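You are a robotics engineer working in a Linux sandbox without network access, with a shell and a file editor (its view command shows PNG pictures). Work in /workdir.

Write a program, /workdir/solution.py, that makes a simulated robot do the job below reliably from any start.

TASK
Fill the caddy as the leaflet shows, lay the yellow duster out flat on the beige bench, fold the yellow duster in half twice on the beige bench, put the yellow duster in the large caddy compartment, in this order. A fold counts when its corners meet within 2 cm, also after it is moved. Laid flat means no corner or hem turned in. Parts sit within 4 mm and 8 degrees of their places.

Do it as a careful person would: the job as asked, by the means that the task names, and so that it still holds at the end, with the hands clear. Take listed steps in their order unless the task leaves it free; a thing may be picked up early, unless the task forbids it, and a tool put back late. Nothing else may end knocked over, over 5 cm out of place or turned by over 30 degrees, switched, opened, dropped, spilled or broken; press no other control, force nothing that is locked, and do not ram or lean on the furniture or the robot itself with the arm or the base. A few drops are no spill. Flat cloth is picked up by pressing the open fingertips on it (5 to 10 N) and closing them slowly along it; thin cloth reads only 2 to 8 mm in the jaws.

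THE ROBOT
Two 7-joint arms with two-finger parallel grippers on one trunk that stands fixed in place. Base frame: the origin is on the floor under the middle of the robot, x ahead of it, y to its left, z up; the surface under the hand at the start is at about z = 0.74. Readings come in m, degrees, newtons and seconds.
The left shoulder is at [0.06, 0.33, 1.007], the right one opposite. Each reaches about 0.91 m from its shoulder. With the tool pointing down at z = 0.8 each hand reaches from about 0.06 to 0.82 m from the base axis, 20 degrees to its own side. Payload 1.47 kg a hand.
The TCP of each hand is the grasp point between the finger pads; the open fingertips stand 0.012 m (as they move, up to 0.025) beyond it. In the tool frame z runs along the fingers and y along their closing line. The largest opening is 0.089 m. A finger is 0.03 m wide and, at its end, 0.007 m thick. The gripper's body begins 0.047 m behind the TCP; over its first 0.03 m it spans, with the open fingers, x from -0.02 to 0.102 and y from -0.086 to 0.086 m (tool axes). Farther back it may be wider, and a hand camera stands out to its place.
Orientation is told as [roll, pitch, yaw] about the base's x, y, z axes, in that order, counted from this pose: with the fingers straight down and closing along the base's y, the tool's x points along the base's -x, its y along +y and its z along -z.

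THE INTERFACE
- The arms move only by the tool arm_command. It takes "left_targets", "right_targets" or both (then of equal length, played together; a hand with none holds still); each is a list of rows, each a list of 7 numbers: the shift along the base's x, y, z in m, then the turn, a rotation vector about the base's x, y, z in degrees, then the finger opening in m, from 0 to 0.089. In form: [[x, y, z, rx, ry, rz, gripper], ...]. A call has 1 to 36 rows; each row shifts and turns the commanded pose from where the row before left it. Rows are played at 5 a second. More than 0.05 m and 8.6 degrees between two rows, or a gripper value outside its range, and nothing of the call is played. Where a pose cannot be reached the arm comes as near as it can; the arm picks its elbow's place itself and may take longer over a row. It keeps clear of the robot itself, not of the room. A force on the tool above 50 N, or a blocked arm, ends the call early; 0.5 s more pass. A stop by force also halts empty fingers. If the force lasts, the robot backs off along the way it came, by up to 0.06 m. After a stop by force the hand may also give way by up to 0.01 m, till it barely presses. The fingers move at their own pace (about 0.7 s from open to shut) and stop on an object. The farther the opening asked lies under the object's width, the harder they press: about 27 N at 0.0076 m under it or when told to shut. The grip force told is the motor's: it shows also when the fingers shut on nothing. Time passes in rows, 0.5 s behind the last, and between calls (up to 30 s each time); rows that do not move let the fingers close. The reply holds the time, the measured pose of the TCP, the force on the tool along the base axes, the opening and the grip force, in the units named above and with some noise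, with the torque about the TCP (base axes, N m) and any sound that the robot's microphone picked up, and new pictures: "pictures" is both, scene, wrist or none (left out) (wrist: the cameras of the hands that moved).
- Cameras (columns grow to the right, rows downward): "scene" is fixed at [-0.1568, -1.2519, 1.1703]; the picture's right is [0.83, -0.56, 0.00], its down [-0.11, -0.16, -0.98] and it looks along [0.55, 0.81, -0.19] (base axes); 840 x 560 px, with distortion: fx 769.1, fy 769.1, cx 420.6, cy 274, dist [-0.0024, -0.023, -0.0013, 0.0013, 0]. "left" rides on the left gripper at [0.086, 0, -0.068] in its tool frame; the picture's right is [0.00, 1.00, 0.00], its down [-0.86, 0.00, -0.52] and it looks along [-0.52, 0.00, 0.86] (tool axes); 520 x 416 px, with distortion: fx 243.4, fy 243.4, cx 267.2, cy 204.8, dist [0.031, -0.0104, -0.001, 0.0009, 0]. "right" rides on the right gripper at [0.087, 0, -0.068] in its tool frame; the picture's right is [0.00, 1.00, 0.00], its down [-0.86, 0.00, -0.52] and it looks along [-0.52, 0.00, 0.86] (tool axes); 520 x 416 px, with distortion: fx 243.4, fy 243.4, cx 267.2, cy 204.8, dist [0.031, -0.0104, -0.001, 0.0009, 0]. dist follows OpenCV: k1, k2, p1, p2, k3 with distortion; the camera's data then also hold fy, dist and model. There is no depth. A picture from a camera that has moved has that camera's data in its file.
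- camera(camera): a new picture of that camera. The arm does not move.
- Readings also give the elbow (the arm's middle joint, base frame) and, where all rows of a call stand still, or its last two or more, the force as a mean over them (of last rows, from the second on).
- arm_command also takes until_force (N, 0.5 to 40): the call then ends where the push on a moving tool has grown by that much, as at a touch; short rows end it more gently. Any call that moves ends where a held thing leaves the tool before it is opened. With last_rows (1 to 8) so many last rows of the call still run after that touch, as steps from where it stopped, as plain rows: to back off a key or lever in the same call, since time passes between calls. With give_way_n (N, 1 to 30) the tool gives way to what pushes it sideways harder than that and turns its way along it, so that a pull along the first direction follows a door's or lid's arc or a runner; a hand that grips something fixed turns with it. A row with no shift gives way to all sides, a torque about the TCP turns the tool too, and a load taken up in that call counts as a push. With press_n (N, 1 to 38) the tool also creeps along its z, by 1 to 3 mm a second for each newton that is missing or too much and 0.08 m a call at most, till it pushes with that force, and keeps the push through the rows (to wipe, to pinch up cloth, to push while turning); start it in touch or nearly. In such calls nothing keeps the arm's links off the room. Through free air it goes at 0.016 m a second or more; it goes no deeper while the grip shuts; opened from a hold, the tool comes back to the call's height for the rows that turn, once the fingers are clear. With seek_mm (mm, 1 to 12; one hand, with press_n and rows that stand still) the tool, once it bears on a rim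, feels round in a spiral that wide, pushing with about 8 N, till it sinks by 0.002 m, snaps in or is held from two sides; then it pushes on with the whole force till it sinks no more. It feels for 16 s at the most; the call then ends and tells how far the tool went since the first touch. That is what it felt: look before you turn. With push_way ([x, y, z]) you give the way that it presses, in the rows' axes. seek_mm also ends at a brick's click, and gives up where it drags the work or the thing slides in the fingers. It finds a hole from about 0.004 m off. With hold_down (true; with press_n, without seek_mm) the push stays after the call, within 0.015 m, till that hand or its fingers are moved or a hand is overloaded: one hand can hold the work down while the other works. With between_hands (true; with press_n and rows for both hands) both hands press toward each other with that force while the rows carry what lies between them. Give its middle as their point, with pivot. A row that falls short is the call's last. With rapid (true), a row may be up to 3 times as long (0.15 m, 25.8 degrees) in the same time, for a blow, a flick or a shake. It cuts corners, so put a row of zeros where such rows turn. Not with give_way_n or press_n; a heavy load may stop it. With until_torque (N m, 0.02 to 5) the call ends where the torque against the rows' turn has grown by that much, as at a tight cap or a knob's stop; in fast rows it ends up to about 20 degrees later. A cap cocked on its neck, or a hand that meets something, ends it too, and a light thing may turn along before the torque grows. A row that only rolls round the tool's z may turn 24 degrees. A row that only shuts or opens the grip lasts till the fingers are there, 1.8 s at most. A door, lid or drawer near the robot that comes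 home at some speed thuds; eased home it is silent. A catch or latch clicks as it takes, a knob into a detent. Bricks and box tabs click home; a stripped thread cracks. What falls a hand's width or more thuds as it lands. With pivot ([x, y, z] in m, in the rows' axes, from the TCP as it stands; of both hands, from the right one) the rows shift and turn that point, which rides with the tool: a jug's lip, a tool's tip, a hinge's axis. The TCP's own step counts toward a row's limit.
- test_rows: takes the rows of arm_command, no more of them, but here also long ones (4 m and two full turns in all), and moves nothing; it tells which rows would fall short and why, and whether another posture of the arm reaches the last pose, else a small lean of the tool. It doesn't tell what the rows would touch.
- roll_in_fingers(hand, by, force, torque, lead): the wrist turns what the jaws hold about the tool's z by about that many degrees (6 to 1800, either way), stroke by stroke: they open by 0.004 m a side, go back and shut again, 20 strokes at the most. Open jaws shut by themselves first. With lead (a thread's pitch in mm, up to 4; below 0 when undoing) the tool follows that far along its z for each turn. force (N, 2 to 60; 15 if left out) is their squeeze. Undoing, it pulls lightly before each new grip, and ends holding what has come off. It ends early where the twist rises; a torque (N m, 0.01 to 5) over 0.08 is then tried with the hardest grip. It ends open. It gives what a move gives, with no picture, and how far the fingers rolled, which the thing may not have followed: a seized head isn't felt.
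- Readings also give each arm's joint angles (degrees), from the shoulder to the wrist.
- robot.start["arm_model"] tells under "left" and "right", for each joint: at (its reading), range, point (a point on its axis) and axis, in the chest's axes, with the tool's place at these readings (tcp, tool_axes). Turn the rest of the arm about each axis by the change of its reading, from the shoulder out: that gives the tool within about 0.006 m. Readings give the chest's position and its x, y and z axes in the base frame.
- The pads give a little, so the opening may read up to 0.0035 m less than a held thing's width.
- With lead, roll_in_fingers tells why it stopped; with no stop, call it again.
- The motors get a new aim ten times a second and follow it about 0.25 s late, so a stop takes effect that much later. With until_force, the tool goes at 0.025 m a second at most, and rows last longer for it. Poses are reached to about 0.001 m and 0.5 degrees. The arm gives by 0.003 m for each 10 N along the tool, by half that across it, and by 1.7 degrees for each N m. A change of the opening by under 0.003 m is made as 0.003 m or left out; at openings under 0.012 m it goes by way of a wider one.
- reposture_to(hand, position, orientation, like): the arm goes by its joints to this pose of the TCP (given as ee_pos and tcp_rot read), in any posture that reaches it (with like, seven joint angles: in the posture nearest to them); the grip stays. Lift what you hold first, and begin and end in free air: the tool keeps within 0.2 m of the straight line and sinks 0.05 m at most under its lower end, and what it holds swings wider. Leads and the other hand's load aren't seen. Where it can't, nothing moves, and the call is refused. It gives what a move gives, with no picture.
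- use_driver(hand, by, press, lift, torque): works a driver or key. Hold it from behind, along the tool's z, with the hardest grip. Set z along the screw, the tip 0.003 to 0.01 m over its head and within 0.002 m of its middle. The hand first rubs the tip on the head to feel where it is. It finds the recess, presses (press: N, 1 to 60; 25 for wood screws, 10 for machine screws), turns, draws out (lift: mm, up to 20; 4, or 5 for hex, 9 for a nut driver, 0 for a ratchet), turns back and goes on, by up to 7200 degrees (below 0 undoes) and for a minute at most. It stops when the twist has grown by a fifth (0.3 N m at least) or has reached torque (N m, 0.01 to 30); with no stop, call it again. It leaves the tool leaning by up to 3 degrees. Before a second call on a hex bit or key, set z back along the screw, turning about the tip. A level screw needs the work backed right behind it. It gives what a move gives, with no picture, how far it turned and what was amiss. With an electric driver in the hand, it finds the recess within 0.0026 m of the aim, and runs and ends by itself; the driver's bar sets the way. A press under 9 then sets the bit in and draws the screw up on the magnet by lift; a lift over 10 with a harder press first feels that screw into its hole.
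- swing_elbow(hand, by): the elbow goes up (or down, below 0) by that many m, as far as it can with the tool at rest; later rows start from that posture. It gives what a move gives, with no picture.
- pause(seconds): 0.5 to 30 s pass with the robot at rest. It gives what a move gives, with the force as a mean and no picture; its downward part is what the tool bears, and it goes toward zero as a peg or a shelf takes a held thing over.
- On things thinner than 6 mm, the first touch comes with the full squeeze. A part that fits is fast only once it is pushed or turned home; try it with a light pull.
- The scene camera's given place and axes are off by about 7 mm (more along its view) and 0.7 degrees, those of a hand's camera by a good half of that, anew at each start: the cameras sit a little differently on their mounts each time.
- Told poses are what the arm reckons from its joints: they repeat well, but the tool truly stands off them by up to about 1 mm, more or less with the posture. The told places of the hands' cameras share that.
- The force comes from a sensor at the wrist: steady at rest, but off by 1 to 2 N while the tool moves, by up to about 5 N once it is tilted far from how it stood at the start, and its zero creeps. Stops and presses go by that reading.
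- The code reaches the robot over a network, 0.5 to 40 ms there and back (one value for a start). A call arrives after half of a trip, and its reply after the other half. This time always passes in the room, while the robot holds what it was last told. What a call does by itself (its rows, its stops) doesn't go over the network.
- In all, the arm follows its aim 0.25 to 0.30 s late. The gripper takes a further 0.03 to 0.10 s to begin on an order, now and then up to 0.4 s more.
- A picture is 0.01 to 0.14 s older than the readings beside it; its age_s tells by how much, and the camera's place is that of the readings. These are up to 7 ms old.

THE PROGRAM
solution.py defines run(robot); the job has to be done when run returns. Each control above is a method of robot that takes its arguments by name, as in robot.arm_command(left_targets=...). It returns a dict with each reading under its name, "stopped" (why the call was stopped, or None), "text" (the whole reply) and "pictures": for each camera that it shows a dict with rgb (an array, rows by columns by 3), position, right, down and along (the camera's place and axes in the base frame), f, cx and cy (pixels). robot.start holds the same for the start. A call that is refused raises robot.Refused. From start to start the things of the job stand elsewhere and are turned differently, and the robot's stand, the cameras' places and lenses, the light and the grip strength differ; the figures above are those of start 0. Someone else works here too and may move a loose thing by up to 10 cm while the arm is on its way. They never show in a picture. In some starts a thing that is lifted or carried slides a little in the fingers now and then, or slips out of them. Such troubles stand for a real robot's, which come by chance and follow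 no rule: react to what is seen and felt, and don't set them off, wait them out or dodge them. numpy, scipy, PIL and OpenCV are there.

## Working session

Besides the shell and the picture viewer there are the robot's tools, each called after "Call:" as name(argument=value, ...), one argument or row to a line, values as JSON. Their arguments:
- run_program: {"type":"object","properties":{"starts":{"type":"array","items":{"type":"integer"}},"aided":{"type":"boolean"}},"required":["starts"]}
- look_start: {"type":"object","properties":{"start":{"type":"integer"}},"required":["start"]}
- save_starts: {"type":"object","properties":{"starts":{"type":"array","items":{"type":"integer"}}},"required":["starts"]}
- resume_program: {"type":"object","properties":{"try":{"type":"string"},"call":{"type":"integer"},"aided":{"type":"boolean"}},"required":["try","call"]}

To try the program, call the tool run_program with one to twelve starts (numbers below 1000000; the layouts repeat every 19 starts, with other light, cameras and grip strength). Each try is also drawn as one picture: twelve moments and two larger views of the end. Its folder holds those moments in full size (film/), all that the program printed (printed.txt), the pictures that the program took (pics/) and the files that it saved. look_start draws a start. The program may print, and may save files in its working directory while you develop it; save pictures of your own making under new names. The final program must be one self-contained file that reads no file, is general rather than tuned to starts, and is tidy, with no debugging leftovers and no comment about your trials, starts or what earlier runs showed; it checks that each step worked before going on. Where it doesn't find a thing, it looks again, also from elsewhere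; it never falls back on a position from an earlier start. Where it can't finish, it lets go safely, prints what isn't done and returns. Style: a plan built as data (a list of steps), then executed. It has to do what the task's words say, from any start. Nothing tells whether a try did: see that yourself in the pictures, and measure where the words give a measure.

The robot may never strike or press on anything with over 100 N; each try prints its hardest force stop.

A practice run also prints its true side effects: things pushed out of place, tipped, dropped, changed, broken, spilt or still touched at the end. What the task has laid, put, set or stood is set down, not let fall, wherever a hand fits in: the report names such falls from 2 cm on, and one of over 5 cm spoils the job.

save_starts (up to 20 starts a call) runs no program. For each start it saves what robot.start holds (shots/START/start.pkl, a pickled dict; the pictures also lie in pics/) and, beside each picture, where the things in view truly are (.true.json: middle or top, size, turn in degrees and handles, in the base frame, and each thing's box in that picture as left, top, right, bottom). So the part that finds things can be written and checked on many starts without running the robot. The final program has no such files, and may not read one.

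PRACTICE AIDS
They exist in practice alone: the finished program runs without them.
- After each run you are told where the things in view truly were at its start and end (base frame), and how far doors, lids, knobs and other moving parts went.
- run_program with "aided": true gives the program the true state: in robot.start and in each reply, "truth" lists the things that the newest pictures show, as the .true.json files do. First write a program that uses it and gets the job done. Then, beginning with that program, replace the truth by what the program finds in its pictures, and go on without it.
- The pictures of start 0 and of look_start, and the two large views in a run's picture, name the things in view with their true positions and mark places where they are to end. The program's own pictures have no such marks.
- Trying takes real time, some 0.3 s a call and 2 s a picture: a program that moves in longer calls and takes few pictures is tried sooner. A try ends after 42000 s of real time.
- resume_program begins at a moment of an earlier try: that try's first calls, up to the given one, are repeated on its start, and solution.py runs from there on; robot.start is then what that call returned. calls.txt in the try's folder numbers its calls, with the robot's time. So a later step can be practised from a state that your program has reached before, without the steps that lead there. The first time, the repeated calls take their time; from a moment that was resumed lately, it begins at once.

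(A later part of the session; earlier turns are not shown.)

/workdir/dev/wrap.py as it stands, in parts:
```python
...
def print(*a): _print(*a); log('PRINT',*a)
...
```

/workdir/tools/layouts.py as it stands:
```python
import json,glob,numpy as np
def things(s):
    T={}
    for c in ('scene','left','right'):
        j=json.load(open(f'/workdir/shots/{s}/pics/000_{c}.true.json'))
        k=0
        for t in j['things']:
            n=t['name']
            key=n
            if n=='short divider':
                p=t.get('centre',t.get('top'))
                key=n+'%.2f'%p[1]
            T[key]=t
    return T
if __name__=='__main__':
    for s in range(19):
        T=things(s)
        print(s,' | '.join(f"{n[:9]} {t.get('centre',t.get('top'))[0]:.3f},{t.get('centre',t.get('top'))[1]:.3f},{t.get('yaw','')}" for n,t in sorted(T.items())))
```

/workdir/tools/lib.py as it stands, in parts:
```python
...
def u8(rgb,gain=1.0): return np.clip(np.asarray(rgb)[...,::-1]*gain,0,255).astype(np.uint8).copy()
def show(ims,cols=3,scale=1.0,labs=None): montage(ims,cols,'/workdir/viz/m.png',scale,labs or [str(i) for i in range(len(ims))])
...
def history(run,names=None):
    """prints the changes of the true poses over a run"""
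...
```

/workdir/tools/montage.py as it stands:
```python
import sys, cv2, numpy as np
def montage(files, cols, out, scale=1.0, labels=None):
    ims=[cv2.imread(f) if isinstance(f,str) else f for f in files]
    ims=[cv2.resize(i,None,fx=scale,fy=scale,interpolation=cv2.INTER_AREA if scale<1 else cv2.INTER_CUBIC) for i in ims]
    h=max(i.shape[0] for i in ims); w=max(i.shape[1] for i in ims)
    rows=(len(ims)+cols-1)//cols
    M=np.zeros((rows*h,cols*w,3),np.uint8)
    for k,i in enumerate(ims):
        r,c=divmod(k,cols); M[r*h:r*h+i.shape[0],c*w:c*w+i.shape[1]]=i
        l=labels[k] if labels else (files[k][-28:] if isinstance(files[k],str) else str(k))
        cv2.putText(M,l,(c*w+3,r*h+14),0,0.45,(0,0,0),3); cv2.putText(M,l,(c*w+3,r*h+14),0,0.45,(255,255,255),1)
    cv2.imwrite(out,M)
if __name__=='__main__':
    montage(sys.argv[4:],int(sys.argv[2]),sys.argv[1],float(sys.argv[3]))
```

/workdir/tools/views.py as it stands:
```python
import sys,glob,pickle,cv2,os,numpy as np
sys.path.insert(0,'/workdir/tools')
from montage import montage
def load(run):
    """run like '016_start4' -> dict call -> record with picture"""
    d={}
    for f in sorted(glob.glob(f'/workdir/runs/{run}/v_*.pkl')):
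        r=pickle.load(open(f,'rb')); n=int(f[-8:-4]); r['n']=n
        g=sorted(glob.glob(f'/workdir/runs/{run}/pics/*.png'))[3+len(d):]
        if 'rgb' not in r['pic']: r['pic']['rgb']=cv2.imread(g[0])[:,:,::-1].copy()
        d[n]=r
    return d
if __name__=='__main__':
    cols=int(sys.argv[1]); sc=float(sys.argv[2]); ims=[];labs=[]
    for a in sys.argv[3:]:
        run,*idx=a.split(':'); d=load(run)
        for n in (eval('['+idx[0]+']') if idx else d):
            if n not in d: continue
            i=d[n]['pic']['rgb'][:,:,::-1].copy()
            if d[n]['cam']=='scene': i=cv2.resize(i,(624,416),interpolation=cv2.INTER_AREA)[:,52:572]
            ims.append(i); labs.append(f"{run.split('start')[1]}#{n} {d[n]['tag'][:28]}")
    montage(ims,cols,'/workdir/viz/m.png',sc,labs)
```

```bash
cd /workdir && grep -v '^  #' runs/110_start589/log.txt | cut -c1-220 | head -70
```

```text
STEP find the kit
caddy 1 1.0
calib 3 0.99
calib 3 0.87
calib 7 0.99
calib 7 0.88
MOUNT [-0.00024558128160250545, -0.002656878839919036, -0.0021946836412032626, -0.5137740022739429, -0.003448768318585432, -0.19259567043787332] (663.9,255.8,-0.25) (511.4,260.3,0.00)
STEP put the long divider in its place
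PLAN long divider (493.9,260.3,0.00) (663.7,209.8,89.75) 0.09 [ 0.     -0.012   0.7855] (89.99999999999999, array([ 0., -0.,  0.]))
follow long divider 1 1.0 (494.8,259.6,0.10) (-0.8,0.4,-0.10)
follow long divider 1 0.99 (494.7,259.3,0.07) (-0.7,0.7,-0.07)
INHAND long divider gripped [-1.7 -0.2  0.7] yaw 0 tilt 0 w 0.0029 25.0 
LOAD long divider 0.6 -0.6
INHAND long divider lifted [-1.5  0.1  0.3] yaw 0 tilt 0 w 0.0029 25.1 
caddy 1 1.0
DOWN long divider (0.0,0.0,0.00) 0.018 [0.01, 0.06, -0.01]
DOWN long divider (0.8,0.0,0.00) 0.0142 [0.03, 0.06, -0.04]
DOWN long divider (-0.8,0.0,0.00) 0.0444 [0.08, 0.02, -0.02]
DOWN long divider (1.6,0.0,0.00) 0.018 [0.08, 0.16, 0.01]
DOWN long divider (-1.6,0.0,0.00) 0.0203 [0.02, 0.1, 0.0]
DOWN long divider (2.5,0.0,0.00) 0.0194 [0.04, 0.1, 0.0]
DOWN long divider (-2.5,0.0,0.00) 0.0161 [0.08, 0.12, -0.01]
INHAND long divider blocked [-0.8 -0.5  8.5] yaw 0 tilt 2 w 0.0029 24.7 BIG
LOAD long divider -0.3 -0.2
ASIDE long divider [0.4664 0.0153 0.762 ] (82.24578648197452, array([ 0., -0.,  0.]))
INHAND long divider down [-1.2  0.7  8.4] yaw 0 tilt 2 w 0.0029 24.5 BIG
caddy 5 1.0
LOCATE 377 1.0 [0.4892 0.0146 0.7422] 94
STUDY long divider at [0.489 0.015 0.742] err [ 1.2 -0.4  1.2] tilt 94/90
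RESCUE long divider Jaws(width=0.044, approach=0.056, shut=0.0) [-0.0265  0.0071  0.765 ] (82.47045412391351, array([14.8701, -1.9689,  0.    ])) None 0.0
REACH -0.0029 stopped in row 28 (left hand): the force on the tool changed by as much as was asked; the commanded pose now lies on the row's line, as far along as the tool got
INHAND long divider gripped [-0.6 -0.2 -1.4] yaw 90 tilt 90 w 0.0442 28.1 BIG
LOAD long divider 0.0 0.0
INHAND long divider lifted [-0.4  0.5 -0.9] yaw 90 tilt 90 w 0.0442 27.5 BIG
LOST long divider [0.4194 0.042  1.0234] 0.0 19.7
PRINT Looking again: the long divider is not in the hand.
caddy 6 0.97
follow sponge 6 0.87 (415.7,114.2,117.26) (1.5,1.2,-0.26)
follow cream cleaner 6 0.99 (545.1,462.1,0.00) (-0.1,-0.1,-33.00)
follow glass spray 6 0.71 (417.9,305.2,-0.00) (0.1,-0.2,-166.00)
follow long divider 6 0.25 (492.6,262.3,0.04) (-61.9,-501.2,-47.04)
LOCATE 25 0.75 [0.5561 0.2514 0.761 ] 7
caddy 11 0.98
LOCATE 31 0.66 [0.5554 0.2563 0.762 ] 7
LOCATE 24 0.75 [0.5563 0.251  0.7611] 7
caddy 13 0.98
LOCATE 31 0.65 [0.5557 0.2533 0.7616] 7
LOCATE 34 0.77 [0.5567 0.2498 0.7611] 173
caddy 16 0.98
LOCATE 40 0.67 [0.556  0.2485 0.761 ] 173
STUDY long divider at [0.556 0.248 0.761] err [125.  487.5 760. ] tilt 173/90
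follow long divider 16 0.54 (562.4,248.3,179.75) (129.2,487.9,133.25)
PRINT Could not put the long divider in its place: the long divider lies where it cannot be taken.
PRINT ['put the long divider in its place', 'put the far short divider in its place', 'put the near short divider in its place', 'put the sponge in its place', 'put the cream cleaner in its place', 'put the glass spray i
```

```bash
cd /workdir && grep -v '^  #' runs/110_start586/log.txt | cut -c1-220 | sed -n '1,200p' | tail -52
```

```text
follow long divider 3 1.0 (520.6,464.3,-89.76) (0.3,-0.6,-0.24)
SITS long divider (0.2,-0.4,-179.88) true (0.0,0.0,-180.00)
STEP put the far short divider in its place
PLAN far short divider (379.2,444.2,0.00) (554.3,409.1,0.12) 0.09 [0.     0.     0.7855] (-90.00000000000001, array([ 0., -0.,  0.]))
follow far short divider 1 1.0 (378.8,444.2,-0.09) (0.2,-0.2,0.09)
follow far short divider 1 0.98 (378.7,443.9,-0.05) (0.3,0.1,0.05)
INHAND far short divider gripped [-0.2 -0.6 -0.4] yaw 0 tilt 0 w 0.0027 25.0 
LOAD far short divider 0.2 -0.2
INHAND far short divider lifted [ 0.1 -0.1 -0.3] yaw 0 tilt 0 w 0.0027 24.5 
caddy 1 1.0
DOWN far short divider (0.0,0.0,0.00) 0.0011 [-0.03, -0.02, 0.0]
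INHAND far short divider down [-0.3 -0.3  0.1] yaw 0 tilt 0 w 0.0027 25.0 
caddy 3 0.94
follow far short divider 3 1.0 (554.4,408.3,0.52) (-0.4,-0.3,-0.52)
SITS far short divider (0.1,-0.5,0.39) true (0.0,-1.0,0.00)
STEP put the near short divider in its place
PLAN near short divider (379.2,576.2,0.00) (486.3,408.7,0.13) 0.09 [0.     0.     0.7855] (-90.00000000000001, array([ 0., -0.,  0.]))
follow near short divider 1 1.0 (379.0,576.3,-0.07) (-0.0,-0.3,0.07)
follow near short divider 1 1.0 (378.9,575.8,-0.04) (0.1,0.2,0.04)
INHAND near short divider gripped [ 1.3 -0.4  0.4] yaw 0 tilt 0 w 0.0027 24.8 
LOAD near short divider 0.4 -0.4
INHAND near short divider lifted [0.9 0.  0.3] yaw 0 tilt 0 w 0.0027 25.1 
LOST near short divider [0.4365 0.5051 0.8754] 0.0 20.5
PRINT Looking again: the near short divider is not in the hand.
caddy 6 0.99
follow sponge 6 0.9 (374.5,702.4,-172.61) (0.4,-0.6,-0.39)
follow cream cleaner 6 1.0 (278.0,668.2,-0.00) (0.0,-0.2,-49.00)
follow glass spray 6 0.67 (271.3,251.4,-0.00) (-0.3,0.6,176.00)
follow near short divider 6 0.36 (378.9,578.9,0.12) (28.0,-15.0,-0.12)
LOCATE 17 0.71 [0.4064 0.5628 0.7611] 173
caddy 11 0.99
LOCATE 36 0.78 [0.4087 0.5624 0.7608] 13
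STUDY near short divider at [0.409 0.562 0.761] err [ 1.7 -1.6 -0.2] tilt 13/23
follow near short divider 11 0.31 (411.3,566.0,179.49,z11) (4.3,2.0,-179.49)
DRAG near short divider [-0.0042 -0.0154  0.    ] (59.99999999999996, array([28.9453, -7.8848,  0.    ]))
REACH -0.0037 stopped in row 21 (left hand): the force on the tool changed by as much as was asked; the commanded pose now lies on the row's line, as far along as the tool got
caddy 5 0.98
LOCATE 23 0.77 [0.4025 0.563  0.7613] 173
STUDY near short divider at [0.402 0.563 0.761] err [-4.5 -1.   0.3] tilt 173/23
follow near short divider 5 0.31 (408.5,561.0,-0.67,z11) (-1.5,2.9,0.67)
DRAG near short divider [-0.0001 -0.04    0.    ] (89.99999999999999, array([-0.,  0.,  0.]))
REACH -0.0183 stopped in row 28 (left hand): the force on the tool changed by as much as was asked; the commanded pose now lies on the row's line, as far along as the tool got
caddy 5 0.98
LOCATE 59 0.98 [0.4077 0.5638 0.7639] 143
STUDY near short divider at [0.408 0.564 0.764] err [ 4.7 -0.2  6.9] tilt 143/39
DRAG near short divider [0.0001 0.128  0.    ] (89.99999999999999, array([ 0., -0.,  0.]))
REACH -0.008 stopped in row 24 (left hand): the force on the tool changed by as much as was asked; the commanded pose now lies on the row's line, as far along as the tool got
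caddy 3 0.99
LOCATE 48 0.96 [0.4102 0.5645 0.7612] 129
STUDY near short divider at [0.41  0.565 0.761] err [ 7.2 -0.5  3.2] tilt 129/39
PRINT Could not put the near short divider in its place: the near short divider lies where it cannot be taken.
PRINT ['put the near short divider in its place', 'put the sponge in its place', 'put the cream cleaner in its place', 'put the glass spray in its place', 'check the filled caddy']
```

```bash
cd /workdir && for s in 583 584; do echo == $s; grep -v '^  #' runs/110_start$s/log.txt | grep -E 'follow (cream|glass)|SITS (cream|glass)|PRINT' | cut -c1-170; done
```

```text
== 583
follow cream cleaner 1 0.97 (337.8,616.6,0.00) (0.2,0.4,-50.00)
follow cream cleaner 1 0.97 (337.8,616.6,0.00) (0.2,0.4,-50.00)
follow cream cleaner 1 1.0 (336.4,616.1,-59.00) (0.1,1.9,9.00)
follow cream cleaner 2 0.97 (336.8,616.0,-59.00) (-0.2,1.5,9.00)
follow cream cleaner 1 0.94 (337.2,617.3,-59.00) (0.6,0.6,9.00)
follow cream cleaner 3 0.93 (337.2,616.5,-59.00) (-0.0,1.0,9.00)
follow cream cleaner 1 1.0 (336.4,616.7,-53.00) (0.7,1.5,3.00)
follow cream cleaner 4 0.98 (336.8,616.5,-53.00) (0.3,1.3,3.00)
follow cream cleaner 1 1.0 (337.3,616.9,-54.00) (0.4,0.7,4.00)
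follow cream cleaner 5 0.95 (336.9,616.6,-54.00) (0.4,1.1,4.00)
follow cream cleaner 1 0.89 (337.5,616.3,-49.00) (-0.2,0.8,-1.00)
follow cream cleaner 1 0.94 (337.2,615.6,-49.00) (-0.6,1.5,-1.00)
follow cream cleaner 6 0.93 (336.9,616.3,-49.00) (0.2,1.3,-1.00)
follow cream cleaner 3 0.84 (571.6,362.3,0.48,z3) (0.4,-1.3,-1.48)
SITS cream cleaner (-0.1,1.5,-1.51) true (0.0,1.3,-1.00)
follow glass spray 1 0.7 (330.2,344.1,-0.00) (1.8,0.9,-106.00)
follow glass spray 1 0.7 (330.2,344.1,-0.00) (1.8,0.9,-106.00)
follow glass spray 1 0.9 (330.8,344.5,-107.00) (-0.8,1.0,1.00)
follow glass spray 2 0.8 (330.8,344.2,-107.00) (-1.2,0.9,1.00)
follow glass spray 1 0.91 (331.3,344.2,-107.00) (-1.0,0.5,1.00)
follow glass spray 1 0.82 (330.8,344.4,-107.00) (-0.9,1.0,1.00)
follow glass spray 3 0.81 (330.8,344.2,-107.00) (-1.1,1.0,1.00)
follow glass spray 3 0.52 (640.4,358.3,0.58,z3) (0.6,-0.3,1.42)
SITS glass spray (0.6,-3.5,0.42) true (1.2,-1.7,2.00)
follow glass spray 3 0.54 (639.7,360.5,0.59,z3) (1.3,-0.5,1.41)
SITS glass spray (-0.1,-1.1,1.41) true (1.2,0.3,2.00)
follow cream cleaner 3 0.85 (571.8,362.4,-0.99,z3) (0.2,-1.4,-0.01)
SITS cream cleaner (-0.1,1.4,-1.55) true (0.0,1.3,-1.00)
follow glass spray 3 0.64 (640.3,361.1,1.92,z3) (0.6,-1.2,0.08)
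SITS glass spray (0.7,-0.5,1.45) true (1.2,0.3,2.00)
PRINT []
== 584
follow cream cleaner 1 1.0 (338.2,665.2,0.00) (-0.2,-0.2,-69.00)
follow cream cleaner 1 1.0 (338.2,665.2,0.00) (-0.2,-0.2,-69.00)
follow cream cleaner 1 1.0 (338.1,664.9,111.00) (0.2,0.0,180.00)
follow cream cleaner 2 1.0 (338.1,665.1,111.00) (-0.0,0.2,-180.00)
follow cream cleaner 1 1.0 (338.0,664.8,111.00) (0.2,-0.0,-180.00)
follow cream cleaner 3 1.0 (338.2,664.9,111.00) (0.1,0.1,-180.00)
follow cream cleaner 1 1.0 (338.3,665.0,-64.00) (-0.1,-0.2,-5.00)
follow cream cleaner 4 1.0 (338.2,664.9,-64.00) (-0.1,-0.1,-5.00)
follow cream cleaner 1 1.0 (338.6,664.5,-64.00) (-0.8,-0.3,-5.00)
follow cream cleaner 1 1.0 (338.2,664.7,-64.00) (-0.4,-0.1,-5.00)
follow cream cleaner 5 1.0 (338.2,664.9,-64.00) (-0.2,-0.1,-5.00)
follow cream cleaner 3 0.89 (521.2,359.6,0.20,z3) (0.8,0.4,-5.20)
SITS cream cleaner (1.7,0.1,-5.22) true (2.0,0.3,-5.00)
follow cream cleaner 3 0.88 (520.0,360.0,0.20,z3) (0.0,0.0,-0.20)
SITS cream cleaner (0.4,0.5,0.78) true (0.0,0.3,0.00)
follow glass spray 1 0.88 (271.7,223.1,-0.00) (1.3,-0.1,-75.00)
follow glass spray 1 0.88 (271.7,223.1,-0.00) (1.3,-0.1,-75.00)
follow glass spray 1 0.89 (272.6,223.0,-137.00) (-0.3,0.3,62.00)
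follow glass spray 2 0.89 (272.4,222.8,-137.00) (-0.6,0.2,62.00)
follow glass spray 1 0.7 (271.6,222.1,-137.00) (-1.7,0.3,62.00)
follow glass spray 3 0.84 (272.3,222.7,-137.00) (-0.7,0.3,62.00)
follow glass spray 1 0.88 (272.2,222.7,-75.00) (-0.1,0.9,0.00)
follow glass spray 1 0.8 (272.3,222.5,-75.00) (-0.3,0.8,-0.00)
follow glass spray 4 0.83 (272.2,222.6,-75.00) (-0.2,0.8,-0.00)
follow glass spray 3 0.54 (588.8,359.3,0.25,z3) (0.2,0.7,0.75)
SITS glass spray (1.0,-0.7,0.75) true (1.2,0.3,1.00)
follow cream cleaner 3 0.91 (520.0,360.0,0.99,z3) (-0.0,0.0,-0.99)
SITS cream cleaner (0.3,0.4,-0.21) true (0.0,0.3,0.00)
follow glass spray 3 0.63 (589.1,359.3,0.96,z3) (-0.1,0.7,0.04)
SITS glass spray (1.6,-0.5,0.79) true (1.2,0.3,1.00)
PRINT []
```

```bash
cd /workdir && cat src/35_fallen.py src/40_grips.py src/45_rescue.py
```

```text
# ---------------------------------------------------------------- finding a fallen part

def ramp(values, low, high):
    return np.clip((values - low) / (high - low), 0, 1)


def whiteness(view, bench):
    """For each pixel, from 0 to 1, how surely it is white; `bench` are points that mostly lie on bare bench."""
    pixels = view.project(bench)
    tints = np.log(view.smooth + 4) @ np.array([(1, -1, 0), (-1, 0, 1), (0, 1, 0)], np.float32).T
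    samples = view.sample(tints, pixels)[view.shows(pixels)]
    samples = samples[(abs(samples[:, 0] - 0.1) < 0.16) & (abs(samples[:, 0] + samples[:, 1] + 0.22) < 0.14)]
    redder, bluer, brighter = np.moveaxis(tints - np.median([*samples, (0.1, -0.32, 4.7)], 0), 2, 0)
    bright = np.float32(ramp(bluer, 0.03, 0.11) * ramp(redder, 0.12, 0.04) * ramp(brighter, -1.2, -0.8))
    core, disc = np.float32(bright * ramp(redder, -0.3, -0.15)), np.ones((3, 3), np.uint8)
    ridges = ramp(cv2.morphologyEx(tints[..., 2], cv2.MORPH_TOPHAT, disc, iterations=4), 0.05, 0.15)
    core = np.maximum(cv2.morphologyEx(core, cv2.MORPH_OPEN, disc, iterations=2), core * ridges)
    return np.minimum(cv2.dilate(core, disc), bright * ramp(redder, -0.6, -0.3))


def read_end(view, end, axes):
    """For a divider's end that points along the axes' x: how far beyond `end` it lies, and its cut corner's side."""
    step, outline, fits = 0.00025, np.zeros((62, 177), np.float32), []
    outline[:44, [0, -1]] = outline[56, 20:-20] = 1
    for angle in np.arange(-5, 5.1, 0.5):
        patch = grid((-0.007, 0), (0.015, 0.028), step, 0.0) @ (axes @ turn(UP * angle)).T + end
        colours = cv2.GaussianBlur(np.log(view.sample(view.rgb, view.project(patch)) + 10), (0, 0), 1.5)
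        along, across = np.gradient(colours, axis=(0, 1))
        scores = cv2.matchTemplate(np.sqrt(np.hypot(along, across).sum(2)), outline, cv2.TM_CCORR)
        row, column = np.unravel_index(scores.argmax(), scores.shape)
        fits.append((scores.max(), row * step - 0.008, along[row:, column:column + outline.shape[1]]))
    _, beyond, slopes = max(fits, key=lambda fit: fit[0])

    def slanting(side):
        """How much better the end's edge runs into that corner at a slant than straight."""
        corner, rows, columns = slopes[:, ::-side], np.arange(51, 62)[:, None], np.arange(2, 10, 2)
        edge = corner[rows, np.arange(20, 36)].mean(1)
        return (edge * (corner[rows - 8 + columns // 2, columns] - corner[rows, columns]).mean(1)).sum()

    log('CUT',round(float(slanting(1)-slanting(-1))*1000,1),round(beyond*1000,1),round(float(slanting(1))*1000,1),round(float(slanting(-1))*1000,1))  #DEV
    return beyond, max((1, -1), key=slanting)


class Locator:
    """Finds how a part lies by laying its surface over its colours in several views."""

    def __init__(self, shape, views, caddy, bench):
        self.shape, self.views, self.caddy = shape, views, caddy
        self.images = [self.evidence(view, bench) for view in views]
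        self.points, self.normals = shape.skin()
        self.white = shape.white(self.points[:, 0], self.points[:, 2])
        self.random = np.random.default_rng(0)

    def evidence(self, view, bench):
        """For each pixel: how white it is, how much it has the shape's own colour, and how much neither."""
        over_bench = view.silhouette([bench], 0)
        own = view.share(self.shape.colour) * (self.shape.colour is not BRIGHT)
        white = np.minimum(whiteness(view, bench), 1 - own)
        rest = (1 - white - own) * np.where(self.shape.colour is BRIGHT, over_bench, 1)
        return np.float32(np.dstack([white * over_bench, own, rest]) * view.clear[..., None])

    def behind_caddy(self, points, eye):
        local, eye = self.caddy.local(points), self.caddy.local(eye)
        at_rim = local + (eye - local) * np.maximum((CADDY_RIM - local[..., 2:]) / (eye[2] - local[..., 2:]), 0)
        return np.all(abs(local[..., :2]) < CADDY_HALF, -1) != np.all(abs(at_rim[..., :2]) < CADDY_HALF, -1)

    def scores(self, middles, turns, images, every=1):
        """For each lie, the areas seen in right and in wrong colours. Upright faces mirror the colours round them."""
        points = (self.points[::every] - self.shape.middle) @ turns.transpose(0, 2, 1) + middles[:, None]
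        normals, right, wrong = self.normals[::every] @ turns.transpose(0, 2, 1), 1e-9, 0.0
        lit = ramp(normals[..., 2] / np.linalg.norm(normals, axis=2), 0.1, 0.6)
        is_white = self.white[::every]
        for view, image in zip(self.views, images):
            sight = view.eye - middles
            areas = np.maximum(normals @ sight[..., None], 0)[..., 0] / np.linalg.norm(sight, axis=1)[:, None]
            areas[self.behind_caddy(points, view.eye)] = 0
            white, own, rest = np.moveaxis(view.sample(image, view.project(points)), 2, 0)
            right = right + (areas * np.where(is_white, white + 0.6 * own, own + 0.3 * white)).sum(1)
            wrong = wrong + (areas * rest * np.maximum(lit, np.where(is_white, 0.05, 0.5))).sum(1)
        return right, wrong + (right + wrong) * np.maximum(BENCH - 0.001 - points[..., 2].min(1), 0) / 0.03

    def seeds(self, region):
        """Places in the region, the more of them where all views show the part's colours."""
        points = np.array([region + UP * height for height in np.arange(0.005, 0.1, 0.01)])
        suits = np.array([view.sample(cv2.dilate(image @ np.float32((1, 1, -1)), None), view.project(points))
                          * ~self.behind_caddy(points, view.eye) for view, image in zip(self.views, self.images)])
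        chance = ndimage.gaussian_filter(np.maximum(suits.sum(0) - 1, 0), (0.5, 1.5, 1.5)).ravel() ** 3 + 1e-12
        return points.reshape(-1, 3)[self.random.choice(len(chance), 2000, p=chance / chance.sum())]

    def improve(self, middles, turns, kept, size):
        """Keeps so many of the best lies and tries changes of about that size on each."""
        images = [cv2.GaussianBlur(image, (0, 0), max(400 * size, 0.8)) for image in self.images]

        def merits():
            right, wrong = self.scores(middles, turns, images, 5 if size > 0.004 else 1)
            return right - wrong * min(0.002 / size, 1)

        best, firsts = np.argsort(-merits())[:kept], np.arange(kept) * 24
        for _ in range(12):
            steps = self.random.normal(size=(kept * 24, 6)) * self.random.random((kept * 24, 6)) ** 2 * 2 * size
            spins = turn(steps[:, 3:] * 1500)
            steps[firsts], spins[firsts], spins[firsts + 1] = 0, np.eye(3), turn(AHEAD * 180)
            middles, turns = np.repeat(middles[best], 24, 0) + steps[:, :3], np.repeat(turns[best], 24, 0) @ spins
            best = firsts + merits().reshape(kept, 24).argmax(1)
        return middles[best], turns[best]

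    def find(self, region):
        """The best lie in the region; None unless enough surface is seen, and nearly all of it in the right colours."""
        middles = self.seeds(region)
        turns = Rotation.from_quat(self.random.normal(size=(len(middles), 4))).as_matrix()
        for kept, size in ((32, 0.012), (16, 0.006), (6, 0.003), (3, 0.0015), (2, 0.0008)):
            middles, turns = self.improve(middles, turns, kept, size)
        right, wrong = self.scores(middles, turns, self.images)
        best = np.argmax(right - wrong)
        log('LOCATE',round(right[best]*1e4),round(right[best]/(right+wrong)[best],2),middles[best],round(math.degrees(math.acos(turns[best][2,2]))))  #DEV
        found = right[best] > max(0.001, 2 * wrong[best])
        return Lie(middles[best], turns[best], self.shape.middle) if found else None


# ---------------------------------------------------------------- choosing a grip

@dataclass(frozen=True)
class Jaws:
    """The width that is gripped, the opening to come to it with, and the opening that holds it."""
    width: float
    approach: float
    shut: float


@dataclass(eq=False)
class Part:
    """One part of the kit: its place in the caddy's frame, and its grips from above as (offset, depth)."""
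    name: str
    shape: Shape
    home: Pose
    jaws: Jaws
    grips: tuple

    def turned_to(self, pose):
        """The poses that are as good as the given one."""
        return [pose, pose.then(Pose(0, 0, 180))] if self.shape.colour is BRIGHT else [pose]


FACES, EDGES, NECK = Jaws(0.003, 0.014, 0.0), Jaws(0.044, 0.056, 0.0), Jaws(0.028, 0.05, 0.0)
LONG = Part("long divider", LONG_DIVIDER, Pose(0, -0.046, 90), FACES,
            ((0.0, 0.026), (0.012, 0.026), (0.025, 0.02), (0.04, 0.02), (0.06, 0.026)))
FAR = Part("far short divider", SHORT_DIVIDER, Pose(0.034, -0.101, 0), FACES,
           ((0.0, 0.026), (0.012, 0.026), (0.024, 0.026)))
NEAR = replace(FAR, name="near short divider", home=Pose(-0.034, -0.101, 0))
PAD = Part("sponge", SPONGE, Pose(-0.0678, -0.1003, 0, 0.003), Jaws(0.03, 0.046, 0.014),
           ((0.0, 0.024), (0.012, 0.024), (0.024, 0.024), (0.0, 0.011)))
CLEANER = Part("cream cleaner", CREAM, Pose(0, -0.1003, 0, 0.003), NECK, ((0.0, 0.028),))
SPRAYER = Part("glass spray", SPRAY, Pose(0.0678, -0.1003, 0, 0.003), NECK, ((0.0, 0.035),))
DIVIDERS, LOOSE = (LONG, FAR, NEAR), (PAD, CLEANER, SPRAYER)
KIT = DIVIDERS + LOOSE


@dataclass
class Grip:
    """The tool's pose in the frame of the part that it holds."""
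    point: np.ndarray
    axes: np.ndarray
    jaws: Jaws
    cost: float = 0.0

    def on(self, pose, lift=0.0):
        return pose.world(self.point) + UP * lift, pose.axes @ self.axes

    def holding(self, points, place, axes):
        """Where the part's points are with the tool at that pose."""
        return (points - self.point) @ self.axes @ axes.T + place


def grips_of(part):
    """All ways to take a standing part from above."""
    yaws = range(0, 360, 15) if part.shape.round else (90, 270)
    for yaw, pitch, (offset, depth) in product(yaws, (0, 10, -10, 20, -20, 30, -30), part.grips):
        axes = tool(yaw, pitch)
        for y in {offset, -offset}:
            point = vec(0.0, y, part.shape.top - depth + 0.006) - (tip_length(part.jaws.width) - 0.006) * axes[:, 2]
            yield Grip(point, axes, part.jaws, abs(pitch) / 10 + offset / 0.02 + 5 * (depth < 0.015))


def room_for(grip, pose, obstacles):
    """The least gap between the obstacles and the gripper on its way down to the grip, less a margin for tall ones."""
    near = obstacles[np.linalg.norm((obstacles - pose.world(grip.point))[:, :2], axis=1) < 0.19]
    margins = 0.004 * (near[:, 2] > SPONGE.top + 0.004)
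    return min((gripper_gaps(*grip.on(pose, up), grip.jaws.approach, near) - margins).min(initial=1.0)
               for up in (0.0, 0.03, 0.06))


def carrying_lift(hands, part, grip, start, goal, obstacles):
    """The least lift at which part and gripper pass well clear of all obstacles; or None."""
    tree = cKDTree(obstacles)

    def clear(joints):
        points, _, axes = hands.arm[LEFT].forward(joints)
        return (tree.query(grip.holding(part.shape.body, points[7], axes))[0].min() > 0.025
                and gripper_gaps(points[7], axes, grip.jaws.width, obstacles).min() > 0.015)

    for lift in (0.09, 0.12, 0.15, 0.175):
        ends = [hands.posture(LEFT, *grip.on(pose, lift), grip.jaws.approach) for pose in (start, goal)]
        if all(joints is not None for joints in ends):
            route = hands.route(LEFT, *ends, grip.jaws.width)
            if all(map(clear, np.concatenate([np.linspace(*leg, 12) for leg in zip(route, route[1:])]))):
                return lift
    return None


def choose_grip(hands, part, start, goals, obstacles, suits=None):
    """The best grip that takes the part from its start to one of the goals, that goal and the lift; or None."""
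    options, tall = [], obstacles[obstacles[:, 2] > CADDY_RIM + 0.005]
    for grip in filter(suits, grips_of(part)):
        room = room_for(grip, start, tall if part in DIVIDERS else obstacles)
        for goal in goals if room > 0.001 else []:
            least, cost = min(room, room_for(grip, goal, tall)), grip.cost
            for place, axes in (grip.on(start), grip.on(goal)):
                wrist = abs((yaw_and_lean(axes)[0] - hands.arm[LEFT].outward(place)) % 360 - 180)
                cost += wrist / 180 + max(wrist - 140, 0) / 10
            if least > 0.001:
                options.append((cost + max(0.008 - least, 0) / 0.002, grip, goal))
    for _, grip, goal in sorted(options, key=lambda option: option[0]):
        if all(hands.posture(LEFT, *grip.on(pose), grip.jaws.approach) is not None for pose in (goal, start)):
            lift = carrying_lift(hands, part, grip, start, goal, obstacles)
            if lift:
                return grip, goal, lift
    return None


# ---------------------------------------------------------------- planning how to stand a fallen part up

def holds_of(shape):
    """Where a shape can be held: closing line, jaws, point between the pads, the tips' reaches past it, and a cost."""
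    if shape.round:
        body = Jaws(0.049, 0.068, 0.0)
        return [(heading(roll), jaws, UP * (BENCH + height), (0.012, 0.005), cost) for roll in range(0, 180, 15)
                for jaws, height, cost in ((body, 0.06, 0), (body, 0.075, 0.3), (body, 0.035, 1), (NECK, 0.128, 2))]
    if shape is SPONGE:
        return [(closing, jaws, shape.middle + (0, y, 0), (0.012, 0.005, -0.002), cost + abs(y) / 0.03)
                for closing, jaws, offsets, cost in ((AHEAD, PAD.jaws, (0, -0.02, 0.02), 0),
                                                     (UP, Jaws(0.06, 0.078, 0.042), (0, -0.02, 0.02), 0),
                                                     (ACROSS, Jaws(0.084, OPEN, 0.066), (0,), 2)) for y in offsets]
    offsets = [y for y in (0, -0.025, 0.025, -0.05, 0.05, -0.075, 0.075) if abs(y) < shape.body[:, 1].max() - 0.015]
    return [(closing, jaws, shape.middle + (0, y, 0), reaches, cost + abs(y) / 0.04) for y in offsets
            for closing, jaws, reaches, cost in ((AHEAD, replace(FACES, approach=0.024), (0.004, -0.006), 0),
                                                 (UP, EDGES, (-0.004,), 3))]


def overhangs(shape, grip):
    """How far a held divider stands out toward the camera, and on the other side."""
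    tips = grip.point + tip_length(grip.jaws.width) * grip.axes[:, 2]
    return shape.body[:, 1].max() + vec(-1, 1) * tips[1] * np.sign(grip.axes[1, 0])


def grips_on(shape, lie):
    """All ways to take a shape as it lies with the tool no more than about half-way from upright to level.

    A divider's edges are taken with the corners of the fingertips, and so that the other hand can take its end."""
    for (closing, jaws, point, reaches, cost), side in product(holds_of(shape), (1, -1)):
        square = AHEAD if closing[2] else UP
        for ahead in turn(np.outer((15, 165, 195, 345) if jaws is EDGES else range(0, 360, 15), closing)) @ square:
            downward = -lie.axes[2] @ ahead
            for rank, reach in enumerate(reaches if downward > 0.6 else ()):
                axes = np.column_stack([np.cross(side * closing, ahead), side * closing, ahead])
                grip = Grip(point + (reach - tip_length(jaws.width)) * ahead, axes, jaws,
                            cost + 0.5 * rank + 2 * (1 - downward) + 3 * abs(lie.axes[2] @ closing))
                if jaws is not EDGES or overhangs(shape, grip)[1] > 0.068:
                    yield grip


def stances(shape):
    """The ways in which a shape rests on the bench, as its axes, in groups from standing to lying."""
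    if shape.round:
        return [[np.eye(3)], [turn(AHEAD * 90) @ turn(UP * roll) for roll in range(0, 360, 15)]]
    upright, on_end = (list(turn(np.outer(angles, AHEAD))) for angles in ((0, 180), (90, 270)))
    flat = [turn((0, angle, 0)) for angle in (90, 270)]
    return [upright, on_end, flat] if shape is SPONGE else [upright, flat]


def resting(shape, axes, spot):
    """The shape with those axes, at rest on a level spot."""
    return Lie(spot - UP * ((shape.body - shape.middle) @ axes[2]).min(), axes, shape.middle)


def stance_of(shape, lie, slack):
    """The number of the stance within so many degrees of which the shape lies, and its axes set level; or None."""
    for number, group in enumerate(stances(shape)):
        up = level(lie.axes[2]) if shape.round and number else max((axes[2] for axes in group), key=lie.axes[2].dot)
        if up @ lie.axes[2] > math.cos(math.radians(slack)):
            return number, lie.axes @ turn(np.degrees(np.cross(up, lie.axes[2])))
    return None, lie.axes


def standing(shape, lie):
    """The pose of a shape that stands upright, or upside down if that is the same."""
    return Pose(*lie.middle[:2], bearing(lie.axes[:, 0]), lie.middle[2] - shape.middle[2])


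class Rescue:
    """Plans the moves by which a part gets to stand on a free spot."""

    def __init__(self, hands, scene, part, shunned=None):
        self.hands, self.scene, self.part, self.shape, self.shunned = hands, scene, part, part.shape, shunned
        self.firm = np.concatenate([scene.obstacles(part), scene.caddy.world(RIBS)])
        self.obstacles = np.concatenate([self.firm, scene.cloth])
        self.tree = cKDTree(self.obstacles)
        self.spots = scene.free_spots(self.obstacles)
        self.patience = 0

    def room(self, grip, lie, obstacles):
        """The least gap round the gripper on its way to the grip, along its own axis; 0 if the arm cannot do it."""
        (place, axes), opening = grip.on(lie), grip.jaws.approach
        heights = np.minimum(*(gripper_corners(place, axes, one)[:, 2] for one in (opening, grip.jaws.width))) - BENCH
        if heights[:16].min() < 0.001 or heights[16:].min() < 0.006:
            return 0.0
        near = obstacles[np.linalg.norm(obstacles - place, axis=1) < 0.3]
        before = place - 0.05 * axes[:, 2]
        room = gripper_gaps(place, axes, opening, lie.world(self.shape.body), 4).min()
        for passed in (place, (place + before) / 2, before, before + UP * 0.04, before + UP * 0.08):
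            room = min(room, gripper_gaps(passed, axes, opening, near).min(initial=1.0))
            if room <= 0:
                return 0.0
        for passed in (place, before):
            joints = self.hands.posture(LEFT, passed, axes, opening)
            if joints is None or self.tree.query(self.hands.arm[LEFT].forward(joints)[0][5])[0] < 0.11:
                return 0.0
        return room

    def picks(self, lie, goal, obstacles):
        """The best grips that take the part as it lies and could also rest it in one of the goal's stances."""
        options = []
        for grip in (grip for grip in grips_on(self.shape, lie) if grip.jaws != self.shunned):
            base = min(goal, key=lambda axes: 2 * abs(axes[2] @ grip.axes[:, 1]) + axes[2] @ grip.axes[:, 2])
            _, slant, upward = base[2] @ grip.axes
            if grip.jaws is EDGES and goal[0][2, 2]:
                options.append((grip.cost, grip, None))
            elif abs(slant) < 0.15 and upward < -0.6:
                options.append((grip.cost + 2 * (1 + upward), grip, base))
        found = []
        for cost, grip, base in sorted(options, key=lambda option: option[0]):
            room = self.room(grip, lie, obstacles)
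            if room > 0.001:
                found.append((cost + max(0.01 - room, 0) / 0.004, grip, base))
            if len(found) == 24:
                break
        return [option[1:] for option in sorted(found, key=lambda option: option[0])]

    def rests(self, grip, base):
        """Yields the lies on free spots in which the part can be left with that grip and stance."""
        for spot, wrist in product(self.spots, (180, 150, 210, 120, 240, 90, 270, 60, 300, 30, 330)):
            yaw = self.hands.arm[LEFT].outward(spot) + wrist - yaw_and_lean(base @ grip.axes)[0]
            lie = resting(self.shape, turn(UP * yaw) @ base, spot)
            body = lie.world(self.shape.body)
            if (self.scene.edge_gap(body).min() > 0.015 and self.tree.query(body)[0].min() > 0.015
                    and self.room(grip, lie, self.obstacles) > 0.005):
                yield lie

    def leads_on(self, lie, stance):
        """Whether the part can be taken further from that lie."""
        self.patience -= 1
        if stance:
            return self.next_move(lie, stance - 1, self.obstacles) is not None
        start, home = standing(self.shape, lie), self.scene.home(self.part)
        return choose_grip(self.hands, self.part, start, self.part.turned_to(home), self.firm) is not None

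    def next_move(self, lie, stance, obstacles):
        """A grip, a lie in that stance and the lift to get there; a grip by the edges comes without these."""
        for grip, base in self.picks(lie, stances(self.shape)[stance], obstacles):
            if base is None:
                return grip, None, 0.0
            for goal in self.rests(grip, base):
                lift = carrying_lift(self.hands, self.part, grip, lie, goal, self.firm)
                if lift and self.patience > 0 and self.leads_on(goal, stance):
                    return grip, goal, lift
                if self.patience <= 0:
                    return None
        return None

    def first_move(self, lie):
        """The move that brings the part nearest to standing, if need be from close by the duster; or None."""
        for obstacles, stance in product((self.obstacles, self.firm), range(len(stances(self.shape)))):
            self.patience = 30
            move = self.next_move(lie, stance, obstacles)
            if move:
                return move
        return None

    def stand_for(self, grip):
        """A lie on a free spot in which a part that is held from above can be stood."""
        for goal in self.rests(grip, np.eye(3)):
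            if not self.scene.in_caddy(goal.middle) and self.leads_on(goal, 0):
                return goal
        raise Trouble(f"there is no room to set the {self.part.name} down")

    def clear_shifts(self, lie):
        """The shifts along which the part runs no further into anything than it is now, the short ones first."""
        body = lie.world(self.shape.body)
        sides = ConvexHull(body[:, :2]).equations
        outside = self.firm[self.firm[:, 2] > body[:, 2].min() + 0.002, :2] @ sides[:, :2].T + sides[:, 2]

        def gap(shift):
            return min((outside - sides[:, :2] @ shift[:2]).max(1).min(), self.scene.edge_gap(body + shift).min())

        ways = [heading(bearing(lie.axes[:, 2 if self.shape.round else 1]) + angle) for angle in range(0, 360, 15)]
        least, shifts = min(gap(0 * UP) - 0.001, 0.003), []
        for length in np.arange(0.008, 0.13, 0.008):
            ways = [way for way in ways if gap(way * length) > least]
            shifts += [way * length for way in ways]
        return shifts

    def drag_by(self, lie, shifts):
        """The first of the shifts by which the shut fingertips can draw the part along, with their touch; or None."""
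        body = lie.world(self.shape.body)
        top = body[np.linalg.norm((body - lie.middle)[:, :2], axis=1) < 0.026, 2].max()
        for shift in shifts:
            spot = at(lie.middle - 0.006 * level(shift) * self.shape.round, top + 0.008)
            for lean, yaw in product((0, 15, 30, 40), range(0, 360, 30)):
                axes = leaning(yaw, left_of(level(shift)) * lean)
                place = spot - tip_length(0.0) * axes[:, 2]
                touch = Grip((place - lie.middle) @ lie.axes + lie.own, lie.axes.T @ axes, Jaws(0.0, 0.0, 0.0))
                if all(self.room(touch, lie.shifted(shift * share), self.firm) > 0.003 for share in (0, 1, 0.5)):
                    return touch, shift
        return None

    def freeing_drag(self, lie):
        """The shortest drag to where a divider can be taken, also if it stays a little behind; or None."""
        def frees(shift):
            return all(self.picks(lie.shifted(shift - short * level(shift)), stances(self.shape)[0], self.firm)
                       for short in (0.0, 0.008))

        return self.drag_by(lie, filter(frees, self.clear_shifts(lie))) if self.part in DIVIDERS else None

    def roomiest_drag(self, lie):
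        """A short drag to where the part has more room; or None."""
        body = lie.world(self.shape.body)
        hindrances = cKDTree(self.firm[self.firm[:, 2] > min(body[:, 2].max(), BENCH + 0.04), :2])

        def crowding(shift):
            moved = np.concatenate([body + shift * share for share in (0.25, 0.5, 0.75, 1)])
            gaps = np.minimum(hindrances.query(moved[:, :2])[0], self.scene.edge_gap(moved) + 0.01)
            through_wall = self.scene.in_caddy(moved) != np.tile(self.scene.in_caddy(body), 4)
            return np.exp(-gaps / 0.015).sum() + 10 * (through_wall & (moved[:, 2] < CADDY_RIM)).sum()

        shifts = [shift for shift in self.clear_shifts(lie) if norm(shift) < 0.045]
        return self.drag_by(lie, sorted(shifts, key=crowding)[:8])
```

```bash
cd /workdir && cat tools/lib.py; grep -n 'camera' runs/110_start586/log.txt | tail -32 | cut -c1-80; grep -B6 -A2 '^LOST' runs/110_start589/log.txt | cut -c1-330
```

```text
import glob,sys,pickle,json
for _f in sorted(glob.glob('/workdir/src/*.py')): exec(compile(open(_f).read(),_f,'exec'))
sys.path.insert(0,'/workdir/tools')
from montage import montage
from views import load
from layouts import things as layout
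np.set_printoptions(precision=4,suppress=True,linewidth=180)
def u8(rgb,gain=1.0): return np.clip(np.asarray(rgb)[...,::-1]*gain,0,255).astype(np.uint8).copy()
def show(ims,cols=3,scale=1.0,labs=None): montage(ims,cols,'/workdir/viz/m.png',scale,labs or [str(i) for i in range(len(ims))])
def mk(r,m,g=np.ones(3)):
    h=r['cam']; rd=r['reading']; ro,pi,ya=rd[h+'_tcp_rot']
    return View(r["pic"],m,g,[f@tool(ya,pi,ro).T+np.array(rd[h+'_ee_pos']) for f in finger_parts(rd[h+'_grip_width'])])
def err(p,t): return f"({(p.x-t['centre'][0])*1000:.1f},{(p.y-t['centre'][1])*1000:.1f},{wrap(p.yaw-t['yaw']-90):.1f})" if p else None
def tp(t): return Pose(*t['centre'][:2],t['yaw']+90)
def history(run,names=None):
    """prints the changes of the true poses over a run"""
    last={}
    for n,r in load(run).items():
        k=0
        for t in r['truth'] or []:
            nm=t['name']
            if nm=='short divider': nm+=str(k); k+=1
            if 'centre' not in t or nm in('yellow duster',) or (names and nm not in names): continue
            v=(t['centre'],t.get('yaw'),t.get('tilt'))
            if last.get(nm)!=v: print(n,r['tag'][:24],nm,*v)
            last[nm]=v
def log(*a): pass
terr=tlie=lambda *a:''
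113:  #84 camera left tin<release<put
121:  #91 camera left look_from<look_at<close_ups
124:  #94 camera left look_from<look_at<close_ups
127:  #97 camera left look_from<look_at<close_ups
136:  #101 camera left take<fit<execute
139:  #103 camera left take<fit<execute
145:  #108 camera left tin<close_on<take
150:  #111 camera left tin<fit<execute
159:  #117 camera left look_from<look_around<hunt
162:  #120 camera left look_from<look_around<hunt
165:  #123 camera left look_from<look_around<hunt
168:  #126 camera left look_from<look_around<hunt
171:  #129 camera left look_from<look_around<hunt
174:  #132 camera left look_from<look_around<hunt
183:  #135 camera left look_from<look_at<close_ups
186:  #138 camera left look_from<look_at<close_ups
189:  #141 camera left look_from<look_at<close_ups
192:  #144 camera left look_from<look_at<close_ups
195:  #147 camera left look_from<look_at<close_ups
212:  #158 camera left look_from<look_at<close_ups
215:  #161 camera left look_from<look_at<close_ups
218:  #164 camera left look_from<look_at<close_ups
221:  #167 camera left look_from<look_at<close_ups
224:  #170 camera left look_from<look_at<close_ups
241:  #181 camera left look_from<look_at<close_ups
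244:  #184 camera left look_from<look_at<close_ups
247:  #187 camera left look_from<look_at<close_ups
250:  #190 camera left look_from<look_at<close_ups
253:  #193 camera left look_from<look_at<close_ups
269:  #204 camera left look_from<look_at<close_ups
272:  #207 camera left look_from<look_at<close_ups
275:  #210 camera left look_from<look_at<close_ups
LOAD long divider 0.0 0.0
  #114 174s/205 lift_off<rescue<fit l:[0.4875 0.0078 0.8575] [ 0. -14.9 82.4] F[ 0.1 -0.5 -0.4] T[0.09 0.01 0. ] w0.0442 j[42, 25, 0, 101, -14, 63, -48]
  #115 camera left tin<rescue<fit
INHAND long divider lifted [-0.4  0.5 -0.9] yaw 90 tilt 90 w 0.0442 27.5 BIG
  #116 176s/208 rise<come_down_to<hand_over l:[0.4875 0.0076 0.9496] [ 0. -14.9 82.4] F[ 0.7 -0.4 -0.3] T[0.07 0.07 0.02] w0.0442 j[41, 20, 1, 93, -13, 76, -51]
  #117 179s/212 travel<come_down_to<hand_over l:[0.4194 0.042 1.0234] [ -0.4 -59.5 -91.5] F[ 0.2 -0.3 -0.6] T[-0.04 0.01 -0.05] w0.0 j[17, -13, 0, 137, 70, 62, 65] heard: thud, thud stopped (left hand): the held thing left the tool; the commanded pose is now the measured one
LOST long divider [0.4194 0.042  1.0234] 0.0 19.7
PRINT Looking again: the long divider is not in the hand.
  #118 181s/213 rise_and_open<hunt<fit l:[0.4194 0.0419 1.0232] [ -0.4 -59.5 -91.5] F[ 0.1 0. -0.4] T[-0.04 0.  -0.03] w0.089 j[17, -13, 0, 137, 70, 62, 65] heard: thud, thud
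```

```bash
cd /workdir && cat > /tmp/a.py <<'EOF'
exec(open('tools/lib.py').read())
R=load('runs/110_start586')
print(list(R)[-5:])
ks=[135,138,141,181,184,187]
show([u8(R[k]['pic']['rgb']) for k in ks],3,1.0,[str(k) for k in ks])
history('runs/110_start586',['short divider0','short divider1','caddy'])
EOF
python /tmp/a.py | tail -22
```

```text
[]Traceback (most recent call last):
  File "/tmp/a.py", line 5, in <module>
    show([u8(R[k]['pic']['rgb']) for k in ks],3,1.0,[str(k) for k in ks])
             ~^^^
KeyError: 135
```

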